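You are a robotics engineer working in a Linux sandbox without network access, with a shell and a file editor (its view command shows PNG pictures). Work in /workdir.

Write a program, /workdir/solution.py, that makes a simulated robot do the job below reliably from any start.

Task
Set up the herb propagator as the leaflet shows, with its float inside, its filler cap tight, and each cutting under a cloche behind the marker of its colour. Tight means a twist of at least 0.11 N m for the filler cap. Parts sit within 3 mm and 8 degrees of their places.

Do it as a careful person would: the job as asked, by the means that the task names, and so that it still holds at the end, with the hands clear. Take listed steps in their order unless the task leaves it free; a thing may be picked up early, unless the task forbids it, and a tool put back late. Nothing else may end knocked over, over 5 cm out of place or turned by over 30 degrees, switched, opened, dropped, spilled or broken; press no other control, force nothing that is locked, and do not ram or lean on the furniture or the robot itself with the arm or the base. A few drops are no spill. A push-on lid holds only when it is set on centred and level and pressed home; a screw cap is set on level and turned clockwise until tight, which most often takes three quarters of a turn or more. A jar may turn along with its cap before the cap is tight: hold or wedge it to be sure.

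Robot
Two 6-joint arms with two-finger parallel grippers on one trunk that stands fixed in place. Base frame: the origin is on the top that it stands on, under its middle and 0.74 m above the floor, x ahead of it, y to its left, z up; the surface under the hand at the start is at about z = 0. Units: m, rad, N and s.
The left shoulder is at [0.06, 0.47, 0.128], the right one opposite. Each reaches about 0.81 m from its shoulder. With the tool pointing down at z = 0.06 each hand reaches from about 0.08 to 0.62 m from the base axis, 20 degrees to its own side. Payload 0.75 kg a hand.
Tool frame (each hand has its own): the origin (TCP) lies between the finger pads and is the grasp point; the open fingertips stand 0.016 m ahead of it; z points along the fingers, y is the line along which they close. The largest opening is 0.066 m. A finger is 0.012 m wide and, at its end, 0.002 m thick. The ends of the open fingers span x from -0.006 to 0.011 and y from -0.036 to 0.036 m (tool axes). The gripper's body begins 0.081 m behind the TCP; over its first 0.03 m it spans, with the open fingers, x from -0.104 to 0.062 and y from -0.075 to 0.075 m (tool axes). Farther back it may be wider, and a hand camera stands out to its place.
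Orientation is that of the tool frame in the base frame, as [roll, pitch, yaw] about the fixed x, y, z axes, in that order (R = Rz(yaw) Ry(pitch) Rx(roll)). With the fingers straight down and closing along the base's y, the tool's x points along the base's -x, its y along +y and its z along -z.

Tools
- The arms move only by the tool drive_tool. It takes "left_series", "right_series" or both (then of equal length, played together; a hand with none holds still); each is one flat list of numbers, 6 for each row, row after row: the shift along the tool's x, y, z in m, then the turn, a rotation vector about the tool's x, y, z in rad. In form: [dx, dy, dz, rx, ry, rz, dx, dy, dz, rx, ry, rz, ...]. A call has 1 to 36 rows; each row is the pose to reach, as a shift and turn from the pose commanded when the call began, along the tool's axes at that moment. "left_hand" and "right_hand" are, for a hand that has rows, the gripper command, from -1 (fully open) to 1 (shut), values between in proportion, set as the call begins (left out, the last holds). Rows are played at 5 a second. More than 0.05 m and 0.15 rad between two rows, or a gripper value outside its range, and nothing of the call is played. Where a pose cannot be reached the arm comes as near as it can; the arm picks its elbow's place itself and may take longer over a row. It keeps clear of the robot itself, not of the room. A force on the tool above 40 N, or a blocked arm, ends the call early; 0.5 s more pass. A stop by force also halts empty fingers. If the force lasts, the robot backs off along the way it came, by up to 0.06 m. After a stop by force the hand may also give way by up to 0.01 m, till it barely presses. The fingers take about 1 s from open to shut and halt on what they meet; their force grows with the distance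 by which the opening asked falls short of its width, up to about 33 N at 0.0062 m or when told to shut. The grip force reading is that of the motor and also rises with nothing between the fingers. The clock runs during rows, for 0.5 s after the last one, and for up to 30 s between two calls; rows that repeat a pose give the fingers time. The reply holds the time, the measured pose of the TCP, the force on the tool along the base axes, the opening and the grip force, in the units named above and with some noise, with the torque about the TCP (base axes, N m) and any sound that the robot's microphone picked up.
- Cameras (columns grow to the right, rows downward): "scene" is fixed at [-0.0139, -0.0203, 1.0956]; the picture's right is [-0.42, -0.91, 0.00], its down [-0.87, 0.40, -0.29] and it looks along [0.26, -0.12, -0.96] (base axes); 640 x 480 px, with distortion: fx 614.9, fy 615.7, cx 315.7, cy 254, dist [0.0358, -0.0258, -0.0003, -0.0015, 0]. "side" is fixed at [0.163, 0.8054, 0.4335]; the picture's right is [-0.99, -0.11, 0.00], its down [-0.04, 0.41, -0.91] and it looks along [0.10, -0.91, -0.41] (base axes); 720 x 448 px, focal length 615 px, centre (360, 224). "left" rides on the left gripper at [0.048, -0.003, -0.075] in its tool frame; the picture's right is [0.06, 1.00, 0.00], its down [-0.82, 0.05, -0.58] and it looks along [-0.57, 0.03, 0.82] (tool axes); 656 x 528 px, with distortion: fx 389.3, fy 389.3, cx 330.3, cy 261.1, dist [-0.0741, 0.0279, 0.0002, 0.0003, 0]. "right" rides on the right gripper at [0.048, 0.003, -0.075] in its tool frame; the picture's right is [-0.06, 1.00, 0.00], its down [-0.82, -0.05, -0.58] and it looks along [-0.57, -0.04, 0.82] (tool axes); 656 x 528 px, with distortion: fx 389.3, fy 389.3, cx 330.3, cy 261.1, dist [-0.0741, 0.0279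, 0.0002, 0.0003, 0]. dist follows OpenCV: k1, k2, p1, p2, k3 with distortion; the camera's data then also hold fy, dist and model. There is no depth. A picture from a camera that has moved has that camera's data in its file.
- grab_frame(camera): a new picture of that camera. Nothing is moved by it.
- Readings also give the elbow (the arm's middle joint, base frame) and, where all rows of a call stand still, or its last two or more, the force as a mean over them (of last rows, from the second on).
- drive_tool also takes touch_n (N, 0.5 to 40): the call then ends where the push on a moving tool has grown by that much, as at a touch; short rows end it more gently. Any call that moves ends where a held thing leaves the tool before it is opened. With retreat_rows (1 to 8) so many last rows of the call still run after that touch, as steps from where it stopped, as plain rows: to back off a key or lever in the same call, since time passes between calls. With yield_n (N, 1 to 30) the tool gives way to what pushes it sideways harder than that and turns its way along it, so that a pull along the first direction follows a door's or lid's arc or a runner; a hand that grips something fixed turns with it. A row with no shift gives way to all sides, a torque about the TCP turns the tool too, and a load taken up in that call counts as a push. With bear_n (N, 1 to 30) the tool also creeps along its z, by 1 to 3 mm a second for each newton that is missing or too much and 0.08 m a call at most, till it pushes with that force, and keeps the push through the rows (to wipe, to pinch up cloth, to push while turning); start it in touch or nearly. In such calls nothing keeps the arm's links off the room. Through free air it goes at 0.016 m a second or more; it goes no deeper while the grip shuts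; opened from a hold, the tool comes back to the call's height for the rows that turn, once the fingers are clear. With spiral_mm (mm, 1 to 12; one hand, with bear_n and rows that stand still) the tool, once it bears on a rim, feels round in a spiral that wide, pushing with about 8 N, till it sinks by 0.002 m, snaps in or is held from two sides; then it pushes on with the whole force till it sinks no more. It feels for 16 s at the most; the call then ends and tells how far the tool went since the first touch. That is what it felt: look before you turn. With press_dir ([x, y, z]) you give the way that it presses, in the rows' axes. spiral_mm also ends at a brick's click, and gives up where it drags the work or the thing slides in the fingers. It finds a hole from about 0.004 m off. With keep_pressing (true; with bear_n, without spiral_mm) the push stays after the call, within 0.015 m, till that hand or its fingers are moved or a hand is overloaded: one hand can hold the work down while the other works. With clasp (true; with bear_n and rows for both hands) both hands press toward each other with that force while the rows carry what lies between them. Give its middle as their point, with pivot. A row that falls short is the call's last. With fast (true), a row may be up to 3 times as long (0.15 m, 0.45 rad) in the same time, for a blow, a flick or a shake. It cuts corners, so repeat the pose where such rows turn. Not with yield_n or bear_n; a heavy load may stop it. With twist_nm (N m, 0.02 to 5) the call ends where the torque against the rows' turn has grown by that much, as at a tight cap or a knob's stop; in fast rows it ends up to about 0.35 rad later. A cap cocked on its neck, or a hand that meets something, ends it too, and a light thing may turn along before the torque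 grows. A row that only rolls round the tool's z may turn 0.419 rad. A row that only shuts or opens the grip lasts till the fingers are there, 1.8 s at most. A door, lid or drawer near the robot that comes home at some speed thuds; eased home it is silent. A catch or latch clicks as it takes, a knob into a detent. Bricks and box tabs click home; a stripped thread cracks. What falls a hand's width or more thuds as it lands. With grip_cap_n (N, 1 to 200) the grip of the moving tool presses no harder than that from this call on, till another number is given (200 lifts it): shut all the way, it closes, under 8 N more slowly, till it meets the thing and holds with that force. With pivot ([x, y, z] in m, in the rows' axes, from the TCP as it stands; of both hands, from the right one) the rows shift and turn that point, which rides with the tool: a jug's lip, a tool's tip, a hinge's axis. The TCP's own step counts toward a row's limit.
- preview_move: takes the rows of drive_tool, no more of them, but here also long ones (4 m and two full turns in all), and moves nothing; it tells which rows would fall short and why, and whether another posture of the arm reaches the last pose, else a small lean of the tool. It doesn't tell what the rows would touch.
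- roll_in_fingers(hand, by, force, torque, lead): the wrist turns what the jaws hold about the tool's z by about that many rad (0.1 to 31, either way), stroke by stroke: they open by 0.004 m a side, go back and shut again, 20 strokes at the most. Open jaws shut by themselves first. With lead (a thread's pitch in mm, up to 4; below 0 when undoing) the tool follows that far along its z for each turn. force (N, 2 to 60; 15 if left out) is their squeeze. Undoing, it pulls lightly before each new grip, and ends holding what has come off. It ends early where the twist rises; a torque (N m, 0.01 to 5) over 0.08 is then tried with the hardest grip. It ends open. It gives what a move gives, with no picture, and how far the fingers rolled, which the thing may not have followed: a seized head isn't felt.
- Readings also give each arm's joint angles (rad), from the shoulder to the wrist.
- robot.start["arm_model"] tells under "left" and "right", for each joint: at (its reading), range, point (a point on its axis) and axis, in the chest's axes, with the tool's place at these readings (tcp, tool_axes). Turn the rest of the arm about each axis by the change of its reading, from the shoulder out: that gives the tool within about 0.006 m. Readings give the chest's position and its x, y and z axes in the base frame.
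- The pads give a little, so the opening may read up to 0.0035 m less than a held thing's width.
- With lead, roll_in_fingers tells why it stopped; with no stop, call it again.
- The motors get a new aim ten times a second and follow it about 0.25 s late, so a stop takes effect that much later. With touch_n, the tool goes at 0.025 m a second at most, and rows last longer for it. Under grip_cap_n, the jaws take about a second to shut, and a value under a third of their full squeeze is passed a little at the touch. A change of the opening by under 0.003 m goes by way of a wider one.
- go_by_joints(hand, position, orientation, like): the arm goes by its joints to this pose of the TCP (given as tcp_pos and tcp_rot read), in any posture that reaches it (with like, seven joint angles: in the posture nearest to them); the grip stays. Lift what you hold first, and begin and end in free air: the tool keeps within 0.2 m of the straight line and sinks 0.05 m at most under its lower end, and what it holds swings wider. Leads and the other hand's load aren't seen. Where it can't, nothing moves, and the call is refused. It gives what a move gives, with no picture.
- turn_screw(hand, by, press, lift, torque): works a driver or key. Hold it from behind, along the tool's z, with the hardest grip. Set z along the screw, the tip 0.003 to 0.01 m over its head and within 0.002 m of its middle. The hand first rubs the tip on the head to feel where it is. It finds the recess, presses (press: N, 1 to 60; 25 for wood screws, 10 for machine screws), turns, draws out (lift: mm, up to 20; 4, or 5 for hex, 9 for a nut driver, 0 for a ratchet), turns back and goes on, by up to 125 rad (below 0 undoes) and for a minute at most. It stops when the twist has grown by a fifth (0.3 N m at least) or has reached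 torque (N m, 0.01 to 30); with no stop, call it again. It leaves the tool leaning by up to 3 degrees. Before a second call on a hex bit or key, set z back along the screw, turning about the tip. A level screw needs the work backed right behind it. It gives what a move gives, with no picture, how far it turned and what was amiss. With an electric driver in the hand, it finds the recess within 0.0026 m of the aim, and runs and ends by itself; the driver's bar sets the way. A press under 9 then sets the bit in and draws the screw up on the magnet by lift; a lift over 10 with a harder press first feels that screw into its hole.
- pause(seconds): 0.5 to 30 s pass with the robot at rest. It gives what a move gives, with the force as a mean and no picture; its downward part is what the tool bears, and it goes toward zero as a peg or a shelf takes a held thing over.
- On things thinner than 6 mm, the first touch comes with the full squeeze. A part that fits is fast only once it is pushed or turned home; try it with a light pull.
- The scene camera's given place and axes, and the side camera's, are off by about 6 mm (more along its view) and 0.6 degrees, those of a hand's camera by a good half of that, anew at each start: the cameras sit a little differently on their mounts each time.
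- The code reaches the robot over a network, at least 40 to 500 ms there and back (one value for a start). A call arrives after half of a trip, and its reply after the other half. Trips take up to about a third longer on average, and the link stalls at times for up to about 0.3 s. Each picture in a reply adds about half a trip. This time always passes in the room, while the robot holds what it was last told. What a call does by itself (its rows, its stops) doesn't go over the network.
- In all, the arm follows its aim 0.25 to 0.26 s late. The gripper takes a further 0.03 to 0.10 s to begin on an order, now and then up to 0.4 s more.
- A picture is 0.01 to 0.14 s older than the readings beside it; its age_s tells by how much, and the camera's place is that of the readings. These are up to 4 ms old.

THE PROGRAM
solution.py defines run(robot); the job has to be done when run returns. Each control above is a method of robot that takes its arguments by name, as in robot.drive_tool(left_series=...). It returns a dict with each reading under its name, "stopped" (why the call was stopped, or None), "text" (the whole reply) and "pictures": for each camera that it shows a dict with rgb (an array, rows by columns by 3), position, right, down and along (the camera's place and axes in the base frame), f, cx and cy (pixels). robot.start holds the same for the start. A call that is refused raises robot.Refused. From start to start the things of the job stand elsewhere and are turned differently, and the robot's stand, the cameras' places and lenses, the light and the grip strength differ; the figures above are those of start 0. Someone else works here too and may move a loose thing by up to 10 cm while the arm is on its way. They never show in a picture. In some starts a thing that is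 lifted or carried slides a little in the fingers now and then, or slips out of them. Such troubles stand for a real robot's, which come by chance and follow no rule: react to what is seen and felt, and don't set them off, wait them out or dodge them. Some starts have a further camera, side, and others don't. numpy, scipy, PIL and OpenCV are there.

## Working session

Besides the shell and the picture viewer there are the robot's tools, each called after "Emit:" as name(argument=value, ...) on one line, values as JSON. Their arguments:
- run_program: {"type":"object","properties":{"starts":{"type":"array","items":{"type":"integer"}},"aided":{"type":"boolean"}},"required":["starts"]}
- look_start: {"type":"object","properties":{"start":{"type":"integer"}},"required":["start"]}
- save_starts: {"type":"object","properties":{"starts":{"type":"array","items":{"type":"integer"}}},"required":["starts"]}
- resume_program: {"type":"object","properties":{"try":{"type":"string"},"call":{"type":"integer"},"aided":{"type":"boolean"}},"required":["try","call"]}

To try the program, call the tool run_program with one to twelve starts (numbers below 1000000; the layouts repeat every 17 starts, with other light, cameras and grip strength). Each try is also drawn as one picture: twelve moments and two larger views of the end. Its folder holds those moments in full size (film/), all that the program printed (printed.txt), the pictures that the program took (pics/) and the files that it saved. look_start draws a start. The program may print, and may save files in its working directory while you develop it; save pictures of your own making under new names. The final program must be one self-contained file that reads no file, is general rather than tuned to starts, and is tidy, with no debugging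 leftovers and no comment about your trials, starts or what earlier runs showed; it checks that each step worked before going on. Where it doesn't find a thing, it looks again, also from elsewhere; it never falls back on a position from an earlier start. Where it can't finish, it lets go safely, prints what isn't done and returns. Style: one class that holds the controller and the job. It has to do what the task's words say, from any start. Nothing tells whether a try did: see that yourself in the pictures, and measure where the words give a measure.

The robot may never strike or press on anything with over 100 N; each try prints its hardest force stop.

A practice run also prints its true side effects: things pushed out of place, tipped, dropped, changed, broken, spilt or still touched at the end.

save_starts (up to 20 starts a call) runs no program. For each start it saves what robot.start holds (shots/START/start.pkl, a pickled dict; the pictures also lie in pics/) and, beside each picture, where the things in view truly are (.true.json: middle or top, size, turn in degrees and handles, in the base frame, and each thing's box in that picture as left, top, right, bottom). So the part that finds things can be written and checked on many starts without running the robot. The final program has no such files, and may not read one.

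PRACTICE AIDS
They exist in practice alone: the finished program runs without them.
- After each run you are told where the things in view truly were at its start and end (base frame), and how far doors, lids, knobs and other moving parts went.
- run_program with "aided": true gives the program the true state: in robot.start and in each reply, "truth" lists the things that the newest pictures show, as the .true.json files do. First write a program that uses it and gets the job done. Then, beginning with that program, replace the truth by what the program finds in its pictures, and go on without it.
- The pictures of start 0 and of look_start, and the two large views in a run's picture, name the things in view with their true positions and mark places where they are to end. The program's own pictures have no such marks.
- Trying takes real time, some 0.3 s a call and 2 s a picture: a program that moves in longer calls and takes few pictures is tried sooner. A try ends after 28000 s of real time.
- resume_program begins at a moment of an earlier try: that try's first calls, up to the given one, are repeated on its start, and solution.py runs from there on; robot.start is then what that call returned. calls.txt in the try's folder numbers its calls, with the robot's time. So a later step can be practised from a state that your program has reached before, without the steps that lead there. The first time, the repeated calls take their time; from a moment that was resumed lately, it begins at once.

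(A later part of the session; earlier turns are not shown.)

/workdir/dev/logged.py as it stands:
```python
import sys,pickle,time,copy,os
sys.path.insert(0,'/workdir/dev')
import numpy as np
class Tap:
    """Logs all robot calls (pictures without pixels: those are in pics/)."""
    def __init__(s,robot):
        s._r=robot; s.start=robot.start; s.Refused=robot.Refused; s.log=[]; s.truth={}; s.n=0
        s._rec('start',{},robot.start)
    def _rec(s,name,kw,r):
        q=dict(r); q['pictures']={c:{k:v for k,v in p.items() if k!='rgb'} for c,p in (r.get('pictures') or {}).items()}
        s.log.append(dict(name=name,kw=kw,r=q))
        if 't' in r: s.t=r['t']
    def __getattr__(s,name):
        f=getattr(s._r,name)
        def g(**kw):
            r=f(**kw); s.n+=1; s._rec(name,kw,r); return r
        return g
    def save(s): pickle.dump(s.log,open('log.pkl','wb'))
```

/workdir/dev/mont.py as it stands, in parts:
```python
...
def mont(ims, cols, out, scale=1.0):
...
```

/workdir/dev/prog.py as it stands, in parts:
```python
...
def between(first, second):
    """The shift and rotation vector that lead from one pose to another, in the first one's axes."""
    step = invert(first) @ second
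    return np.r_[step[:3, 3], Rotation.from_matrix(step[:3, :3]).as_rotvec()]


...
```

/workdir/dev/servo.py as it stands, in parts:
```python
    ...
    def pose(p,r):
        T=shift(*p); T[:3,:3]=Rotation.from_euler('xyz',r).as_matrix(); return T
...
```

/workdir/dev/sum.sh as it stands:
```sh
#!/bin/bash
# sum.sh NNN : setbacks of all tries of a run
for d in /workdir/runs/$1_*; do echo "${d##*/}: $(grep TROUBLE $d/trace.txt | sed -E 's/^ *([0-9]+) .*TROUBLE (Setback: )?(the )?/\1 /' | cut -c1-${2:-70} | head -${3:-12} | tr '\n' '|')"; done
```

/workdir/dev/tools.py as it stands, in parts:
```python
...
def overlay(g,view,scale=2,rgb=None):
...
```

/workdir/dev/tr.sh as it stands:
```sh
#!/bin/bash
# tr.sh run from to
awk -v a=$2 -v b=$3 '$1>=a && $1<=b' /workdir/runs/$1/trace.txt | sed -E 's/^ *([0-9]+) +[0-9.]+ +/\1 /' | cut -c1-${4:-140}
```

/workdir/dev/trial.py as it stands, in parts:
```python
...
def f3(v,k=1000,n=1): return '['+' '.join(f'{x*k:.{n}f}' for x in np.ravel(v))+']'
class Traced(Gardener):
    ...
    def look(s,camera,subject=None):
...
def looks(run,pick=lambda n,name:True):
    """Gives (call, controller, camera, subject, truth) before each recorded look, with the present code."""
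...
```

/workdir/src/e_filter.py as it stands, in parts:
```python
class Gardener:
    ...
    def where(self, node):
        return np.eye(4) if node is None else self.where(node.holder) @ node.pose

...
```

```bash
cd /workdir/dev && ./sum.sh 027 60 45
```

```text
027_start106: 371 yellow cutting doesn't go into its place.|732 yellow marker isn't where it was.|794 yellow marker isn't where it was.|804 yellow marker isn't where it was.|860 The propagator is set up.|
027_start108: 326 right arm would fall short.|331 right arm would fall short.|464 blue cutting doesn't sit right.|483 blue cutting has swung in the fingers.|771 red marker doesn't go into its place.|784 red marker doesn't go into its place.|796 red marker doesn't go into its place.|810 red marker doesn't go into its place.|829 red marker doesn't go into its place.|843 red marker doesn't go into its place.|909 no hand can bring the yellow marker to its place.|911 no hand can bring the yellow marker to its place.|913 no hand can bring the yellow marker to its place.|915 no hand can bring the yellow marker to its place.|917 no hand can bring the yellow marker to its place.|919 no hand can bring the yellow marker to its place.|921 no hand can bring the yellow marker to its place.|923 no hand can bring the yellow marker to its place.|925 no hand can bring the yellow marker to its place.|927 no hand can bring the yellow marker to its place.|929 no hand can bring the yellow marker to its place.|931 no hand can bring the yellow marker to its place.|933 no hand can bring the yellow marker to its place.|935 no hand can bring the yellow marker to its place.|937 no hand can bring the yellow marker to its place.|939 no hand can bring the yellow marker to its place.|941 no hand can bring the yellow marker to its place.|943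 no hand can bring the yellow marker to its place.|945 no hand can bring the yellow marker to its place.|947 no hand can bring the yellow marker to its place.|949 no hand can bring the yellow marker to its place.|951 no hand can bring the yellow marker to its place.|953 no hand can bring the yellow marker to its place.|955 no hand can bring the yellow marker to its place.|957 no hand can bring the yellow marker to its place.|959 no hand can bring the yellow marker to its place.|961 no hand can bring the yellow marker to its place.|963 no hand can bring the yellow marker to its place.|965 no hand can bring the yellow marker to its place.|967 no hand can bring the yellow marker to its place.|968 Not done: put the yellow marker in, check it all over.|
027_start113: 61 left arm would fall short.|65 left arm would fall short.|81 float slipped out of the fingers.|90 left arm would fall short.|94 left arm would fall short.|111 left arm's move was cut short (stopped in row 2 (left ha|168 fingers met something on their way to the float.|173 left arm's move was cut short (stopped in row 3 (left ha|189 fingers met something on their way to the float.|194 left arm's move was cut short (stopped in row 3 (left ha|205 fingers met something on their way to the float.|
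027_start120: 505 left arm's move was cut short (stopped in row 1 (left ha|791 The propagator is set up.|
027_start121: 384 blue cutting doesn't go into its place.|772 The propagator is set up.|
027_start122: 659 cloche doesn't sit right.|745 yellow marker doesn't go into its place.|758 yellow marker doesn't go into its place.|878 The propagator is set up.|
027_start124: 582 yellow cutting doesn't go into its place.|615 yellow cutting doesn't sit right.|762 cloche doesn't sit right.|795 cloche doesn't go into its place.|807 cloche doesn't go into its place.|819 cloche doesn't go into its place.|834 cloche doesn't go into its place.|846 cloche doesn't go into its place.|859 cloche doesn't go into its place.|922 cloche doesn't go into its place.|938 cloche doesn't go into its place.|953 cloche doesn't go into its place.|972 cloche doesn't go into its place.|990 cloche doesn't go into its place.|1005 cloche doesn't go into its place.|1019 cloche doesn't go into its place.|1036 cloche doesn't go into its place.|1057 cloche doesn't go into its place.|1072 cloche doesn't go into its place.|1089 cloche doesn't go into its place.|1103 cloche doesn't go into its place.|1122 cloche doesn't go into its place.|1136 cloche doesn't go into its place.|1150 cloche doesn't go into its place.|1246 cloche isn't where it was.|1431 The propagator is set up.|
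027_start126: 768 The propagator is set up.|
```

```bash
cd /workdir/dev && ./tr.sh 027_start113 55 215 150 | grep -v "step l" | head -120
```

```text
55 look#25 left  trough:0.70/s1/e0.84 chg[-0.0 -0.0 0.0] tilt0.0 ERR[-0.2 0.6 0.4]0
56 travel l [289 109 190] w65.9
57 look#26 left  trough:0.78/s1/e0.67 chg[-0.0 0.0 -0.0] tilt0.0 ERR[-0.2 0.6 0.4]0
57 == SNAP put the float in cpu 33
59 PLAN float left (0, 20, 0) 1.0 seat [171 414 47]
60 travel l [196 409 143] w17.5
61 TROUBLE Setback: the left arm would fall short.
61 == SNAP put the float in cpu 35
63 PLAN float left (0, -10, 0) 1.0 seat [171 414 47]
64 travel l [179 405 146] w17.5
65 TROUBLE Setback: the left arm would fall short.
65 == SNAP put the float in cpu 36
67 PLAN float left (0, 30, 0) 1.3 seat [171 414 47]
68 travel l [201 434 137] w17.5
70 look#27 left  float:0.83/s0/e0.83 chg[0.2 0.2 -0.1] tilt0.2 ERR[-1.4 0.4 -1.2]0
73 look#28 left  float:0.84/s0/e0.72 chg[-0.1 -0.0 -0.1] tilt0.2 ERR[-1.5 0.4 -1.3]0
79 advance left 0.4
80 fingers 0.0 -> 6.7 g19
81 TROUBLE Setback: the float slipped out of the fingers.
81 == SNAP put the float in cpu 38
82 ! go_by_joints stopped (left hand): the held thing left the tool; the commanded pose is now the measured one [] 
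85 travel l [123 440 273] w65.8
86 look#29 left  deck:0.98/s8/e0.98
87 travel l [168 355 197] w65.8
88 look#30 left  deck:0.98/s3/e0.36 float:0.86/s1/e0.94 chg[0.2 -0.4 -0.0] tilt0.3 ERR[-1.8 0.0 -2.5]0
88 PLAN float left (0, -20, 0) 2.7 seat [172 414 46]
89 travel l [182 393 144] w18.1
90 TROUBLE Setback: the left arm would fall short.
90 == SNAP put the float in cpu 41
92 PLAN float left (0, 40, 0) 2.7 seat [172 414 46]
93 travel l [217 410 129] w18.1
94 TROUBLE Setback: the left arm would fall short.
94 == SNAP put the float in cpu 43
96 PLAN float left (0, 40, 0) 2.9 seat [172 414 46]
97 travel l [208 442 129] w18.1
99 look#31 left  float:0.75/s0/e0.89 chg[0.1 0.1 0.3] tilt0.3 ERR[-1.7 0.1 -2.2]0
101 look#32 left  float:0.84/s1/e0.78 chg[-0.0 0.2 0.4] tilt0.3 ERR[-1.7 0.3 -1.8]0
107 advance left 0.0
108 fingers 0.0 -> 6.8 g20
109 ! drive_tool stopped in row 2 (left hand): the held thing left the tool; the commanded pose is now the measured one [] 
111 TROUBLE Setback: the left arm's move was cut short (stopped in row 2 (left hand): the held thing left the tool).
111 == SNAP put the float in cpu 44
115 travel l [141 372 271] w65.8
116 look#33 left  deck:0.90/s0/e0.37
117 travel l [244 318 174] w65.8
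118 look#34 left  deck:0.94/s0/e0.28 float:0.56/s0/e1.00 float:0.15/s1/e1.00X float:0.17/s1/e0.91X float:0.18/s1/e0.97X float:0.24/s1/e1.00X float:0.1
119 travel l [289 371 165] w65.8
120 look#35 left  deck:0.93/s2/e0.71 float:0.81/s0/e1.00 chg[-8.3 15.5 -2.6] tilt96.7 ERR[4.1 -13.9 -5.6]-2
121 travel l [291 270 143] w65.8
122 look#36 left  deck:0.93/s2/e0.79 float:0.61/s0/e1.00 float:0.13/s0/e1.00X float:0.18/s1/e0.91X float:0.19/s1/e0.96X float:0.23/s1/e1.00X float:0.1
123 travel l [250 383 174] w65.8
124 look#37 left  trough:0.85/s0/e0.34 deck:0.96/s0/e0.34 float:0.86/s1/e1.00 chg[0.7 -1.2 1.2] tilt98.1 ERR[-2.4 0.6 -0.6]-1
124 PLAN float left (1, 90, 0) 7.6 TABLE [232 364 17]
125 travel l [264 340 84] w18.1
127 look#38 left  float:0.68/s1/e1.00 chg[-0.1 0.2 0.8] tilt98.6 ERR[-2.6 0.9 0.1]-0
130 look#39 left  float:0.67/s0/e1.00 chg[-0.0 0.0 0.0] tilt98.7 ERR[-2.6 0.9 0.2]-0
135 advance left 0.7
136 fingers 0.0 -> 6.7 g18
138 look#40 left  float:0.69/s0/e0.75 chg[0.0 0.2 0.1] tilt99.0 ERR[-1.9 1.4 -0.4]0
139 travel l [375 574 61] w6.7
141 look#41 left  float:0.49/s0/e0.75 float:0.23/s2/e0.24X float:0.28/s2/e0.47X float:0.25/s6/e0.42X float:0.29/s4/e0.50X float:0.33/s1/e0.47X float:0
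145 look#42 left  float:0.49/s0/e0.76 float:0.15/s1/e0.26X float:0.20/s3/e0.44X float:0.13/s6/e0.42X float:0.28/s4/e0.50X float:0.37/s1/e0.53X float:0
152 advance left -0.1
153 look#43 left  float:0.52/s0/e0.75 float:0.33/s4/e0.26X float:0.22/s1/e0.51X float:0.28/s10/e0.37X float:0.36/s4/e0.50X float:0.46/s1/e0.53 float:0
154 fingers 16.7 -> 16.8 g0
155 == SNAP put the float in cpu 66
158 travel l [393 586 168] w65.8
159 look#44 left  deck:1.00/s1/e0.26 float:0.69/s1/e1.00 chg[18.6 -10.3 6.3] tilt93.4 ERR[-19.8 10.4 3.8]-6
160 travel l [361 562 172] w65.8
161 look#45 left  float:0.88/s6/e1.00 chg[1.2 -2.1 -5.1] tilt88.9 ERR[-19.0 8.4 -1.4]-10
161 PLAN float left (0, -60, 0) 1.2 seat [384 571 9]
162 travel l [445 545 69] w18.0
164 look#46 left  float:0.76/s0/e0.61 chg[0.2 0.0 -0.0] tilt88.7 ERR[-18.9 8.5 -1.4]-10
167 look#47 left  float:0.84/s1/e0.60 chg[0.3 -0.1 0.7] tilt88.4 ERR[-20.6 8.4 -3.8]-4
168 advance left 22.6
168 TROUBLE Setback: the fingers met something on their way to the float.
168 == SNAP put the float in cpu 68
171 ! drive_tool stopped in row 3 (left hand): the held thing left the tool; the commanded pose is now the measured one [] 
173 TROUBLE Setback: the left arm's move was cut short (stopped in row 3 (left hand): the held thing left the tool).
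173 == SNAP put the float in cpu 68
176 travel l [400 550 167] w66.1
177 look#48 left  float:0.70/s1/e1.00 chg[-21.1 9.1 3.4] tilt93.8 ERR[0.3 -0.3 0.8]4
178 travel l [314 589 143] w66.1
179 look#49 left  deck:0.97/s0/e0.19 float:0.70/s0/e1.00 chg[18.0 -10.2 -0.3] tilt95.4 ERR[-18.1 9.2 1.0]5
180 travel l [396 666 145] w66.1
181 look#50 left  float:0.71/s0/e1.00 chg[-0.6 0.3 0.5] tilt95.3 ERR[-18.7 9.5 1.5]5
181 PLAN float left (0, -60, 0) 2.8 seat [386 573 16]
182 travel l [452 539 68] w18.0
184 look#51 left  float:0.69/s3/e0.61 chg[-0.1 -0.8 -1.3] tilt94.3 ERR[-18.9 8.7 0.3]4
186 look#52 left  float:0.69/s4/e0.67 chg[-0.1 -0.5 -0.6] tilt93.6 ERR[-17.9 8.2 0.7]1
189 advance left 22.5
189 TROUBLE Setback: the fingers met something on their way to the float.
189 == SNAP put the float in cpu 70
192 ! drive_tool stopped in row 3 (left hand): the held thing left the tool; the commanded pose is now the measured one [] 
194 TROUBLE Setback: the left arm's move was cut short (stopped in row 3 (left hand): the held thing left the tool).
194 == SNAP put the float in cpu 70
197 travel l [379 597 171] w66.1
198 look#53 left  deck:0.99/s0/e0.31 float:0.78/s0/e1.00 chg[0.1 -0.0 -0.1] tilt93.6 ERR[-17.9 8.2 -0.4]4
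198 PLAN float left (0, -60, 0) 3.8 seat [386 571 14]
199 travel l [444 527 67] w18.0
201 look#54 left  float:0.69/s2/e0.61 chg[-0.0 0.0 0.0] tilt93.2 ERR[-17.9 8.2 -0.4]3
204 look#55 left  float:0.74/s2/e0.62 chg[-0.2 -0.1 -0.1] tilt92.8 ERR[-18.1 8.1 0.5]2
205 advance left 23.4
205 TROUBLE Setback: the fingers met something on their way to the float.
205 == SNAP put the float in cpu 72
209 travel l [363 560 172] w65.7
210 look#56 left  float:0.53/s0/e1.00 float:0.16/s0/e1.00X float:0.14/s0/e1.00X float:0.17/s0/e1.00X float:0.17/s0/e1.00X float:0.53/s1/e1.00 float:0.
211 travel l [390 463 146] w65.7
212 look#57 left  deck:0.94/s1/e0.36 float:0.41/s2/e1.00X float:0.18/s6/e1.00X float:0.15/s3/e1.00X float:0.05/s2/e1.00X float:0.08/s3/e1.00X float:0.
212 PLAN float left (1, 60, 0) 3.1 seat [398 559 14]
213 travel l [334 597 66] w18.1
```

View /workdir/runs/027_start113/film.png

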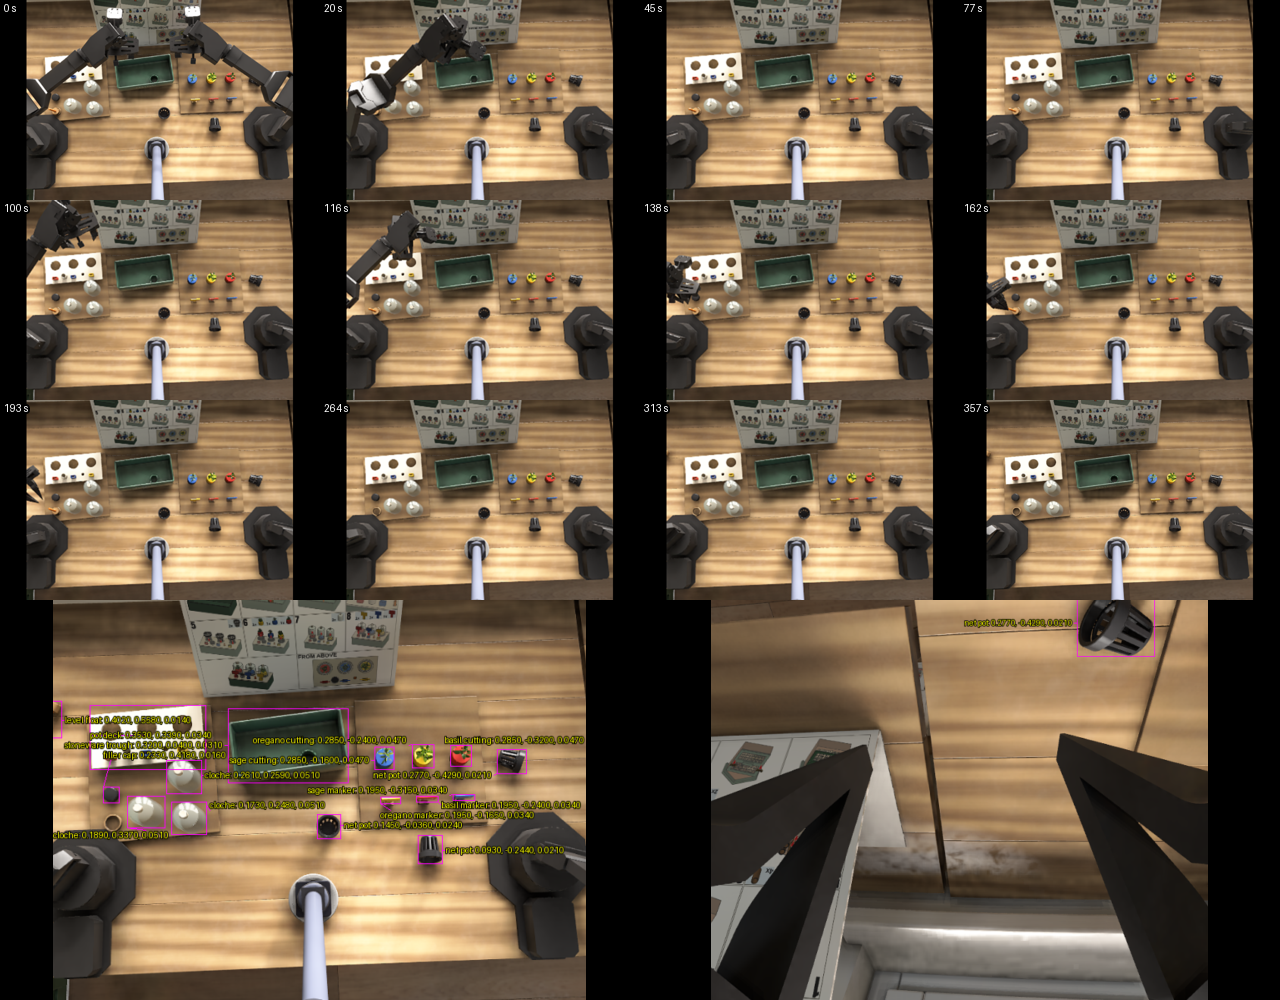

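```bash
cd /workdir/dev && cat t_fit.py && python t_fit.py 027_start113:118 027_start113:120 027_start113:159 027_start113:161 027_start113:177 027_start113:179
```

```text
"""t_fit.py run:call ... -- the subject's first, nudged and best fits."""
from trial import *
ims=[]
for a in sys.argv[1:]:
    run,k=a.split(':')
    for n,g,cam,sub,T in looks(run,lambda n,_:n==int(k)):
        v=g.look(cam,sub); F=[f for t,f in v.fits if t is sub]
        ims+=[fit_picture(v,f,400,25) for f in (F[0],F[len(F)//2],max(F,key=lambda f:f.share))]
mont(ims,3,'/workdir/tmp/m.png',.9)
```

View /workdir/tmp/m.png

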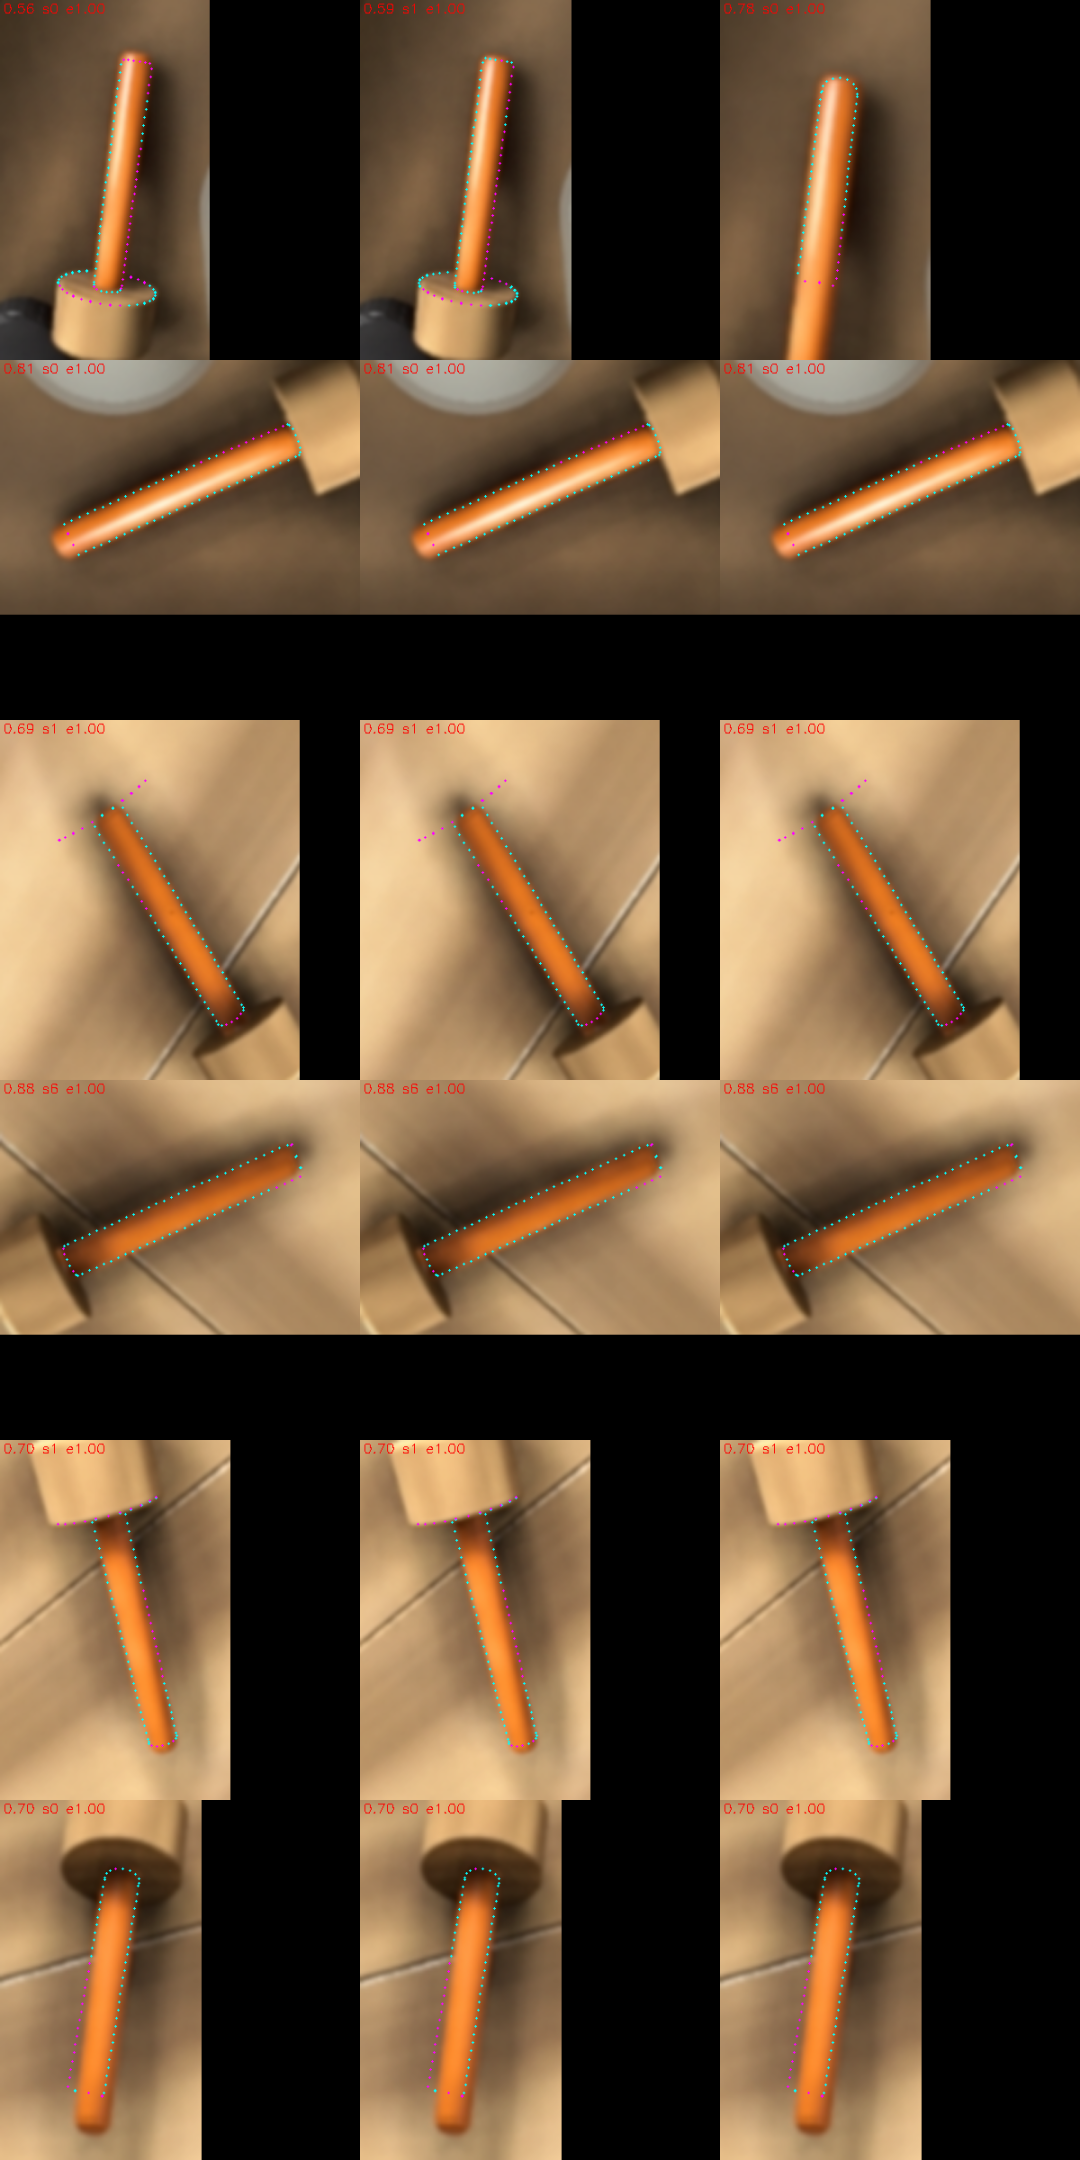

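```bash
cd /workdir/dev && ./tr.sh 027_start113 78 82 | head; ./tr.sh 027_start113 106 111; echo; ./tr.sh 027_start108 735 910 170 | grep -v "step [lr]" | head -90
```

```text
78 step l z87.3 miss [1.4 -0.2 -0.2] 0.3 F [4.2 0.4 1.2] w17.5 g0
79 step l z86.0 miss [0.9 -1.1 0.4] 0.6 F [5.1 0.1 1.7] w17.1 g0
79 advance left 0.4
80 fingers 0.0 -> 6.7 g19
81 step l z113.2 miss [-0.9 1.5 -2.1] 0.7 F [1.5 0.2 -1.7] w0.0 g0
81 TROUBLE Setback: the float slipped out of the fingers.
81 == SNAP put the float in cpu 38
82 ! go_by_joints stopped (left hand): the held thing left the tool; the commanded pose is now the measured one [] 
106 step l z85.3 miss [0.8 -0.7 0.1] 0.4 F [1.2 0.6 1.8] w18.1 g0
107 step l z84.2 miss [0.9 -0.9 -0.0] 0.3 F [3.2 0.3 -0.8] w17.5 g0
107 advance left 0.0
108 fingers 0.0 -> 6.8 g20
109 ! drive_tool stopped in row 2 (left hand): the held thing left the tool; the commanded pose is now the measured one [] 
111 step l z113.8 miss [-0.4 0.8 -0.4] 0.3 F [0.6 -0.6 0.6] w0.3 g20
111 TROUBLE Setback: the left arm's move was cut short (stopped in row 2 (left hand): the held thing left the tool).
111 == SNAP put the float in cpu 44

736 travel l [296 553 246] w66.0
737 travel r [242 -383 271] w65.3
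738 look#153 right  deck:0.92/s1/e0.21
739 travel r [270 -305 180] w65.3
740 look#154 right  blue marker:0.98/s5/e0.63 chg[-0.3 -13.6 2.8] tilt0.3 ERR[2.8 2.3 2.4]0
740 PLAN red marker right (1, -10, 0) 1.2 seat [246 -238 35]
741 travel r [256 -237 120] w47.5
743 look#155 right  red marker:0.83/s1/e0.57 red marker:0.48/s7/e1.00 red marker:0.42/s4/e1.00X red marker:0.55/s1/e0.75 red marker:0.63/s3/e0.62 red marker:0.41/s6/e1.00
747 look#156 right  red marker:1.00/s1/e0.58 chg[0.3 -0.1 0.2] tilt1.3 ERR[1.9 2.4 1.0]1
752 advance left -0.0
753 fingers 0.0 -> 37.0 g18
755 look#157 right  red marker:0.94/s0/e0.79 chg[0.2 0.0 0.1] tilt1.4 ERR[2.0 2.7 0.7]1
756 travel r [323 1 160] w37.0
758 look#158 right  deck:0.95/s1/e0.29 red marker:0.77/s1/e1.00 red marker:0.71/s0/e0.98 red marker:0.58/s5/e0.93 red marker:0.84/s6/e1.00 red marker:0.84/s2/e1.00 red ma
764 look#159 right  deck:0.93/s1/e0.25 red marker:0.87/s0/e0.74 red marker:0.61/s0/e1.00 red marker:0.56/s5/e0.99 red marker:0.99/s6/e0.79 red marker:0.83/s2/e1.00 red ma
770 advance left 14.7
771 look#160 right  deck:0.94/s0/e0.22 red marker:0.98/s1/e0.70 chg[-0.3 -0.1 0.0] tilt1.1 ERR[1.9 3.5 -1.9]-5
771 TROUBLE Setback: the red marker doesn't go into its place.
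771 == SNAP put the red marker in cpu 168
774 PLAN red marker right HELD 2.3 seat [329 -2 142]
775 travel r [327 -1 154] w37.0
777 look#161 right  deck:0.92/s2/e0.30 red marker:1.00/s0/e0.86 chg[-0.1 -0.1 0.2] tilt0.6 ERR[1.4 3.7 -1.7]-4
780 look#162 right  deck:0.96/s1/e0.28 red marker:0.99/s0/e0.74 chg[-0.1 -0.0 -0.0] tilt0.3 ERR[1.1 4.1 -1.0]-5
783 advance left 14.8
784 look#163 right  deck:0.95/s2/e0.27 red marker:0.82/s1/e0.74 red marker:0.75/s0/e1.00 red marker:0.38/s3/e0.96X red marker:0.30/s1/e1.00X red marker:0.52/s0/e0.87 red 
784 TROUBLE Setback: the red marker doesn't go into its place.
784 == SNAP put the red marker in cpu 173
787 PLAN red marker right HELD 4.0 seat [329 -2 139]
788 travel r [325 -2 154] w36.8
790 look#164 right  deck:0.93/s0/e0.28 red marker:0.86/s0/e1.00 red marker:0.67/s0/e1.00 red marker:0.44/s5/e0.94X red marker:0.61/s4/e0.94 red marker:0.86/s3/e1.00 red m
792 look#165 right  deck:0.97/s0/e0.25 red marker:0.97/s0/e0.74 chg[0.0 -0.0 0.1] tilt0.4 ERR[1.2 3.8 -0.7]-5
795 advance left 15.0
796 look#166 right  deck:0.96/s0/e0.24 red marker:0.97/s1/e0.71 chg[-0.2 -0.1 0.1] tilt0.7 ERR[1.5 4.2 -1.4]-5
796 TROUBLE Setback: the red marker doesn't go into its place.
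796 == SNAP put the red marker in cpu 179
799 PLAN red marker right HELD 5.5 seat [329 -3 137]
800 travel r [322 -3 152] w36.8
802 look#167 right  deck:0.94/s0/e0.26 red marker:0.99/s0/e0.79 chg[-0.1 -0.0 0.0] tilt0.6 ERR[1.5 3.4 -0.7]-4
807 look#168 right  deck:0.96/s0/e0.25 red marker:0.96/s0/e0.74 chg[-0.0 0.0 0.0] tilt0.3 ERR[1.2 4.1 -0.4]-4
809 advance left 15.0
810 look#169 right  deck:0.97/s1/e0.24 red marker:0.78/s1/e0.74 red marker:0.39/s1/e0.97X red marker:0.25/s4/e0.93X red marker:0.49/s3/e1.00 red marker:0.58/s0/e0.82 red 
810 TROUBLE Setback: the red marker doesn't go into its place.
810 == SNAP put the red marker in cpu 185
813 PLAN red marker right HELD 7.2 seat [326 -3 140]
814 travel r [324 -3 153] w36.8
816 look#170 right  deck:0.92/s1/e0.25 red marker:0.88/s0/e0.99 red marker:0.36/s0/e0.99X red marker:0.42/s6/e0.93X red marker:0.56/s4/e0.96 red marker:0.65/s3/e0.99 red 
822 look#171 right  deck:0.98/s1/e0.20 red marker:0.91/s0/e0.76 chg[-0.0 -0.1 -0.0] tilt0.5 ERR[1.4 4.1 -0.1]-4
828 advance left 16.0
829 look#172 right  deck:0.96/s1/e0.19 red marker:0.91/s0/e0.69 chg[-0.1 0.0 -0.0] tilt0.4 ERR[1.4 3.2 -0.7]-5
829 TROUBLE Setback: the red marker doesn't go into its place.
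829 == SNAP put the red marker in cpu 191
832 PLAN red marker right HELD 8.7 seat [325 -6 141]
833 travel r [323 -3 156] w36.8
835 look#173 right  deck:0.92/s0/e0.25 red marker:0.87/s0/e0.99 red marker:0.33/s0/e1.00X red marker:0.51/s7/e0.91 red marker:0.60/s4/e0.96 red marker:0.58/s1/e0.94 red m
839 look#174 right  deck:0.98/s0/e0.21 red marker:0.93/s0/e0.76 chg[-0.0 0.0 -0.0] tilt0.1 ERR[1.1 4.1 -0.3]-5
842 advance left 15.6
843 look#175 right  deck:0.95/s2/e0.20 red marker:0.78/s2/e0.77 red marker:0.40/s0/e1.00X red marker:0.53/s9/e0.92 red marker:0.43/s3/e1.00X red marker:0.64/s1/e0.74 red 
843 TROUBLE Setback: the red marker doesn't go into its place.
843 == SNAP put the red marker in cpu 202
846 PLAN red marker right HELD 10.3 seat [326 -2 140]
847 travel r [322 -1 150] w37.4
849 look#176 right  deck:0.91/s0/e0.20 red marker:0.83/s0/e1.00 red marker:0.43/s5/e1.00X red marker:0.22/s6/e0.87X red marker:0.55/s3/e0.99 red marker:0.56/s1/e1.00 red 
853 look#177 right  deck:0.96/s0/e0.18 red marker:0.97/s0/e0.79 chg[-0.1 0.0 -0.0] tilt0.3 ERR[0.7 3.7 0.3]-5
858 advance left 0.3
859 look#178 right  red marker:0.90/s0/e0.33 chg[-0.1 -0.0 -0.1] tilt0.9 ERR[0.2 3.3 -0.4]-1
860 fingers 47.4 -> 47.2 g0
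862 look#179 right  deck:0.83/s0/e0.17 red marker:1.00/s1/e0.62 chg[1.2 0.9 -0.0] tilt1.5 ERR[1.5 4.2 -0.4]-2
863 travel r [371 -38 152] w66.1
864 look#180 right  deck:0.91/s0/e0.12 red marker:0.78/s0/e0.69 red marker:0.48/s6/e0.70 red marker:0.41/s2/e0.78X red marker:0.30/s3/e0.74X red marker:0.49/s3/e0.80 red 
864 VERIFY red marker True [-75.1 -40.6 -0.3] rot [2.9 1.0 0.1]
864 == SNAP put the blue marker in cpu 211
866 PLAN blue marker right (1, -20, 0) 2.4 seat [248 -313 36]
867 travel r [270 -313 118] w47.9
869 look#181 right  blue marker:1.00/s0/e0.60 chg[0.0 0.2 0.1] tilt0.7 ERR[2.7 2.6 1.7]1
872 look#182 right  blue marker:1.00/s0/e0.62 chg[-0.1 -0.0 0.0] tilt0.8 ERR[2.6 2.6 1.7]1
877 advance left 0.1
878 fingers 0.0 -> 37.3 g18
880 look#183 right  blue marker:1.00/s0/e1.00 chg[-0.3 -0.0 -0.1] tilt1.2 ERR[2.8 2.6 1.4]0
881 travel r [293 69 154] w37.3
883 look#184 right  deck:0.93/s0/e0.31 blue marker:0.43/s0/e1.00X blue marker:0.51/s4/e0.80 blue marker:0.32/s3/e0.84X blue marker:0.57/s4/e0.97 blue marker:0.59/s1/e1.00
889 look#185 right  deck:0.96/s0/e0.30 blue marker:0.77/s0/e0.82 blue marker:0.22/s0/e1.00X blue marker:0.33/s4/e0.84X blue marker:0.61/s4/e0.98 blue marker:0.86/s2/e1.00
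901 advance left 1.0
902 look#186 right  deck:0.91/s0/e0.21 blue marker:0.67/s3/e0.56 blue marker:0.69/s1/e0.72 blue marker:0.56/s3/e0.67 blue marker:0.64/s4/e0.64 blue marker:0.84/s2/e0.62 b
903 fingers 47.3 -> 47.3 g0
905 look#187 right  deck:0.87/s3/e0.24 blue marker:0.96/s0/e0.60 chg[0.6 0.7 -0.5] tilt5.4 ERR[1.0 3.7 -1.4]5
906 travel r [281 62 175] w66.0
907 look#188 right  deck:0.97/s0/e0.45 blue marker:0.69/s1/e0.78 blue marker:0.13/s0/e0.95X blue marker:0.37/s3/e0.79X blue marker:0.19/s3/e0.70X blue marker:0.33/s2/e0.7
907 VERIFY blue marker True [0.5 -41.0 -1.1] rot [-0.9 0.1 -0.0]
907 == SNAP put the yellow marker in cpu 234
909 TROUBLE Setback: no hand can bring the yellow marker to its place.
```

```bash
cd /workdir/dev && ./tr.sh 027_start124 555 835 170 | grep -v "step [lr]\|travel" | head -110
```

```text
555 fingers 0.0 -> 36.9 g19
557 look#116 right  yellow cutting:0.78/s1/e1.00 chg[-0.5 0.1 0.3] tilt92.3 ERR[-7.0 -4.2 -1.4]-2
561 look#117 right  deck:1.00/s1/e0.15 yellow cutting:0.65/s0/e1.00 chg[0.3 0.1 0.3] tilt0.6 ERR[-6.3 -1.1 -0.0]-1
567 look#118 right  deck:1.00/s0/e0.15 yellow cutting:0.73/s0/e1.00 chg[0.1 -0.1 0.1] tilt0.3 ERR[-5.5 -2.0 -0.3]-2
573 advance left -2.4
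574 look#119 right  deck:1.00/s1/e0.18 yellow cutting:0.69/s0/e0.98 chg[0.0 -0.1 0.0] tilt0.3 ERR[-5.6 -1.7 0.1]-2
582 advance left 12.0
582 TROUBLE Setback: the yellow cutting doesn't go into its place.
582 == SNAP put the yellow cutting in cpu 113
585 PLAN yellow cutting right HELD 3.1 seat [234 106 143]
588 look#120 right  deck:1.00/s0/e0.12 yellow cutting:0.73/s0/e1.00 chg[0.2 -0.8 0.6] tilt1.0 ERR[-5.4 -2.9 -0.0]-2
593 look#121 right  deck:1.00/s1/e0.13 yellow cutting:0.85/s0/e1.00 chg[0.1 -0.2 0.1] tilt0.4 ERR[-5.5 -2.7 0.4]-2
600 advance left 0.5
601 look#122 right  deck:1.00/s1/e0.14 yellow cutting:0.84/s0/e1.00 chg[-0.2 -0.1 0.1] tilt0.5 ERR[-4.4 -2.9 0.0]-2
610 advance left 4.6
611 fingers 46.9 -> 46.8 g0
613 look#123 right  deck:0.93/s0/e0.23 yellow cutting:0.15/s1/e1.00X yellow cutting:0.41/s6/e0.67X yellow cutting:0.52/s2/e0.53 yellow cutting:0.52/s4/e0.58 yellow cuttin
615 look#124 right  deck:0.91/s1/e0.30 yellow cutting:0.73/s5/e0.73 chg[2.5 -2.8 0.7] tilt25.2 ERR[-4.8 -2.0 0.5]-2
615 VERIFY yellow cutting False [80.1 26.3 -7.5] rot [1.5 -29.7 110.7]
615 TROUBLE Setback: the yellow cutting doesn't sit right.
615 == SNAP put the yellow cutting in cpu 117
617 PLAN yellow cutting left (0, -20, 0) 0.7 seat [235 98 94]
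621 look#125 left  deck:0.98/s1/e0.50 yellow cutting:0.92/s1/e0.87 chg[-0.2 -0.4 0.2] tilt25.2 ERR[-5.0 -2.4 0.7]-2
625 look#126 left  deck:1.00/s2/e0.36 yellow cutting:0.90/s1/e0.88 chg[0.0 -0.3 0.0] tilt25.5 ERR[-5.0 -2.6 0.7]-1
630 advance left -0.6
631 fingers 0.0 -> 37.3 g16
633 look#127 left  deck:0.90/s0/e0.32 yellow cutting:0.75/s1/e1.00 chg[-0.0 -0.3 0.2] tilt26.0 ERR[-5.4 -3.7 0.4]-2
636 look#128 left  deck:0.98/s1/e0.13 yellow cutting:0.64/s0/e0.96 yellow cutting:0.25/s1/e1.00X yellow cutting:0.27/s3/e0.93X yellow cutting:0.25/s1/e0.96X yellow cuttin
639 look#129 left  deck:0.79/s1/e0.15 yellow cutting:0.89/s0/e0.94 chg[0.0 -0.2 0.1] tilt0.4 ERR[-3.8 -4.2 -0.8]-2
642 advance left -2.4
643 look#130 left  deck:0.76/s0/e0.18 yellow cutting:0.87/s0/e0.87 chg[0.0 -0.1 0.1] tilt0.6 ERR[-3.6 -5.3 0.2]-1
651 advance left 1.7
652 fingers 47.3 -> 47.0 g0
654 look#131 left  deck:0.93/s0/e0.22 yellow cutting:0.90/s1/e1.00 chg[-0.3 1.2 -1.1] tilt0.5 ERR[-4.3 -4.5 -0.3]1
656 look#132 left  deck:0.91/s0/e0.40 yellow cutting:0.87/s0/e1.00 chg[-0.1 0.2 -0.0] tilt0.7 ERR[-4.4 -4.2 -0.3]1
656 VERIFY yellow cutting True [75.3 19.0 -14.8] rot [-0.4 -0.8 144.0]
656 == SNAP put the cloche in cpu 124
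658 PLAN cloche left (0, 0, 0) 0.0 seat [218 240 51]
661 look#133 left  cloche:0.80/s0/e1.00 chg[-0.1 -0.2 -0.1] tilt0.2 ERR[-4.0 -2.7 -0.2]0
664 look#134 left  cloche:0.80/s0/e0.91 chg[0.1 0.0 0.1] tilt0.2 ERR[-3.9 -2.6 -0.2]0
669 advance left 0.0
670 fingers 0.0 -> 15.3 g16
672 look#135 left  cloche:0.70/s1/e0.72 chg[0.0 -0.6 0.3] tilt0.3 ERR[-4.0 -2.1 -0.2]-1
675 look#136 left  deck:0.96/s1/e0.26 cloche:0.70/s0/e0.76 chg[0.1 -0.1 0.0] tilt0.4 ERR[-4.9 -2.6 0.3]0
678 look#137 left  deck:0.95/s2/e0.26 cloche:0.63/s0/e0.75 cloche:0.47/s3/e0.72 cloche:0.31/s1/e0.82X cloche:0.43/s2/e0.80X cloche:0.16/s1/e0.67X cloche:0.50/s2/e0.76 clo
692 advance left -1.5
693 look#138 left  deck:0.99/s0/e0.20 cloche:0.72/s0/e0.75 chg[-0.0 -0.0 0.1] tilt0.1 ERR[-5.0 -2.7 0.1]0
701 advance left 1.2
702 look#139 left  deck:0.99/s0/e0.20 cloche:0.63/s0/e0.75 cloche:0.41/s2/e0.78X cloche:0.36/s0/e0.82X cloche:0.37/s1/e0.84X cloche:0.28/s2/e0.75X cloche:0.41/s2/e0.77X c
703 fingers 25.2 -> 25.0 g0
705 look#140 left  deck:0.97/s0/e0.37 cloche:0.79/s0/e1.00 chg[0.1 -0.1 -0.2] tilt0.3 ERR[-5.0 -3.1 -0.3]0
707 look#141 left  deck:0.82/s0/e0.29 cloche:0.80/s0/e1.00 chg[-0.0 0.0 0.0] tilt0.2 ERR[-5.0 -3.0 -0.3]0
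707 VERIFY cloche True [-74.8 18.4 -0.4] rot [0.0 0.3 -79.7]
707 == SNAP put the cloche in cpu 129
709 PLAN cloche left (0, 0, 0) 0.0 seat [273 330 51]
712 look#142 left  cloche:0.85/s0/e1.00 chg[0.1 0.1 -0.3] tilt0.1 ERR[-3.0 -2.3 -0.2]0
715 look#143 left  cloche:0.77/s0/e0.91 chg[0.0 -0.1 0.1] tilt0.1 ERR[-3.0 -2.4 -0.1]0
720 advance left -0.2
721 fingers 0.0 -> 15.3 g16
723 look#144 left  cloche:0.84/s0/e0.80 chg[0.1 -0.2 0.1] tilt0.1 ERR[-2.9 -3.4 0.0]0
726 look#145 left  deck:0.95/s0/e0.31 cloche:0.68/s0/e0.72 chg[0.1 -0.1 -0.0] tilt0.2 ERR[-5.1 -2.5 0.2]0
729 look#146 left  deck:0.94/s1/e0.25 cloche:0.68/s0/e0.72 chg[-0.1 -0.0 -0.0] tilt0.2 ERR[-5.1 -3.0 -0.4]0
744 advance left -0.2
745 look#147 left  deck:0.90/s1/e0.23 cloche:0.73/s0/e0.78 chg[-0.1 0.0 0.0] tilt0.3 ERR[-4.4 -2.9 -0.6]0
751 advance left 1.6
752 look#148 left  deck:0.93/s0/e0.27 cloche:0.77/s0/e0.77 chg[-0.0 0.2 -0.0] tilt0.2 ERR[-4.6 -2.8 0.1]0
753 fingers 25.2 -> 25.0 g0
755 look#149 left  deck:0.96/s1/e0.41 cloche:0.82/s0/e1.00 chg[-0.0 0.6 -0.3] tilt0.1 ERR[-4.6 -2.2 -0.2]0
757 look#150 left  deck:1.00/s2/e0.28 cloche:0.83/s0/e0.89 chg[-0.0 0.0 -0.1] tilt0.1 ERR[-4.6 -2.2 -0.3]0
759 look#151 left  deck:0.81/s8/e0.43 cloche:0.87/s1/e1.00 chg[0.2 -0.2 0.3] tilt0.2 ERR[-4.4 -2.3 -0.0]0
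762 look#152 left  deck:0.96/s1/e0.52 cloche:0.70/s0/e0.89 chg[-0.0 -0.1 0.0] tilt0.1 ERR[-4.4 -2.4 -0.0]0
762 VERIFY cloche False [1.1 17.6 -0.1] rot [-0.1 0.2 -90.1]
762 TROUBLE Setback: the cloche doesn't sit right.
762 == SNAP put the cloche in cpu 132
764 PLAN cloche left (0, 10, 0) 1.9 seat [306 246 51]
767 look#153 left  cloche:0.79/s0/e1.00 chg[0.0 -0.1 -0.4] tilt0.1 ERR[-3.9 -3.4 -0.4]0
771 look#154 left  cloche:0.95/s0/e0.88 chg[-0.0 -0.0 -0.1] tilt0.2 ERR[-3.9 -3.4 -0.5]0
777 advance left -1.5
778 fingers 0.0 -> 15.3 g15
780 look#155 left  cloche:0.71/s0/e0.75 chg[0.0 0.2 0.1] tilt0.4 ERR[-3.9 -3.2 -1.0]0
783 look#156 left  deck:0.95/s0/e0.23 cloche:0.72/s0/e0.64 chg[0.2 0.2 0.1] tilt0.2 ERR[-4.9 -3.0 -0.3]0
789 look#157 left  deck:0.96/s1/e0.23 cloche:0.68/s0/e0.59 chg[0.1 0.0 0.1] tilt0.3 ERR[-4.9 -2.6 -0.4]-1
793 advance left 60.3
794 advance left 65.2
795 look#158 left  deck:0.97/s0/e0.21 cloche:0.84/s1/e0.57 chg[0.1 0.1 -0.0] tilt1.5 ERR[-5.0 -4.1 -1.3]0
795 TROUBLE Setback: the cloche doesn't go into its place.
795 == SNAP put the cloche in cpu 134
798 PLAN cloche left HELD 2.3 seat [180 50 254]
801 look#159 left  deck:1.00/s0/e0.29 cloche:0.71/s1/e0.69 chg[-0.8 -0.2 0.3] tilt1.4 ERR[-4.7 -2.9 -0.4]-1
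804 look#160 left  deck:1.00/s1/e0.26 cloche:0.65/s0/e0.66 chg[-0.1 0.1 -0.0] tilt0.2 ERR[-5.4 -2.6 -0.6]-1
805 advance left 60.2
806 advance left 65.2
807 look#161 left  deck:0.98/s0/e0.26 cloche:0.64/s1/e0.68 cloche:0.48/s2/e0.52 cloche:0.57/s1/e0.71 cloche:0.53/s1/e0.56 cloche:0.45/s1/e0.50X cloche:0.61/s2/e0.66 cloch
807 TROUBLE Setback: the cloche doesn't go into its place.
807 == SNAP put the cloche in cpu 137
810 PLAN cloche left HELD 2.6 seat [181 50 255]
813 look#162 left  deck:0.96/s1/e0.33 cloche:0.66/s0/e0.64 chg[0.2 0.4 0.3] tilt0.6 ERR[-5.2 -2.7 -0.4]1
815 look#163 left  deck:0.95/s6/e0.32 cloche:0.74/s0/e0.67 chg[-0.1 -0.1 0.1] tilt0.3 ERR[-5.4 -2.9 -0.7]-1
817 advance left 60.6
818 advance left 65.6
819 look#164 left  deck:0.95/s5/e0.32 cloche:0.71/s0/e0.64 chg[-0.1 0.3 0.1] tilt0.7 ERR[-5.1 -2.6 0.2]-0
819 TROUBLE Setback: the cloche doesn't go into its place.
819 == SNAP put the cloche in cpu 139
822 PLAN cloche left HELD 3.7 seat [180 53 254]
825 look#165 left  deck:0.97/s0/e0.24 cloche:0.67/s0/e0.66 chg[0.2 -0.1 0.1] tilt1.1 ERR[-5.1 -2.5 0.1]0
827 look#166 left  deck:0.97/s1/e0.25 cloche:0.65/s0/e0.68 cloche:0.45/s2/e0.56X cloche:0.49/s2/e0.67 cloche:0.36/s2/e0.57X cloche:0.37/s2/e0.42X cloche:0.58/s2/e0.65 clo
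832 advance left 60.5
833 advance left 65.4
834 look#167 left  deck:1.00/s0/e0.24 cloche:0.74/s0/e0.66 chg[0.1 -0.1 0.1] tilt0.7 ERR[-4.9 -2.5 0.1]1
834 TROUBLE Setback: the cloche doesn't go into its place.
```

```bash
cd /workdir/dev && python - <<'EOF'
from trial import *
ims=[]
for n,g,cam,sub,T in looks('027_start108',lambda n,_:n in(755,758,764,777,853,859)):
    v=g.look(cam,sub); ims.append(overlay(g,v,2)[300:1000,350:1000])
    x=[x for x in T if x['name']=='basil marker'][0]
    print(n,{k:x[k] for k in x if k in('centre','yaw','tilt','size')}, f3(between(np.eye(4),g.where(sub))[3:],57.3), f3(sub.pose[:3,3]), f3(sub.pose[:3,2],57.3))
mont(ims,3,'/workdir/tmp/m.png',.8)
EOF
```

```text
755 {'centre': [0.245, -0.241, 0.062], 'size': [0.038, 0.004, 0.052], 'yaw': -90.0, 'tilt': 0} [0.6 -1.5 -89.4] [7.9 0.0 50.6] [-9.9 -0.1 -56.4]
758 {'centre': [0.325, -0.002, 0.134], 'size': [0.038, 0.004, 0.052], 'yaw': 112.0, 'tilt': 2} [-0.7 -1.1 112.8] [7.7 -0.1 50.6] [-9.6 0.1 -56.5]
764 {'centre': [0.326, -0.006, 0.115], 'size': [0.038, 0.004, 0.052], 'yaw': 113.0, 'tilt': 1} [-4.2 -5.7 113.1] [4.1 -0.0 52.4] [-3.8 -0.0 -57.2]
777 {'centre': [0.325, -0.005, 0.129], 'size': [0.038, 0.004, 0.052], 'yaw': 112.0, 'tilt': 5} [0.1 0.7 112.8] [5.5 -0.2 52.2] [-5.9 0.2 -57.0]
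853 {'centre': [0.325, -0.006, 0.115], 'size': [0.038, 0.004, 0.052], 'yaw': 112.0, 'tilt': 5} [-0.2 0.3 112.9] [16.6 -0.5 47.2] [-22.0 0.5 -52.9]
859 {'centre': [0.327, -0.005, 0.094], 'size': [0.038, 0.004, 0.052], 'yaw': 112.0, 'tilt': 2} [-0.7 -0.8 112.8] [16.6 -0.4 47.3] [-21.9 0.3 -53.0]
```

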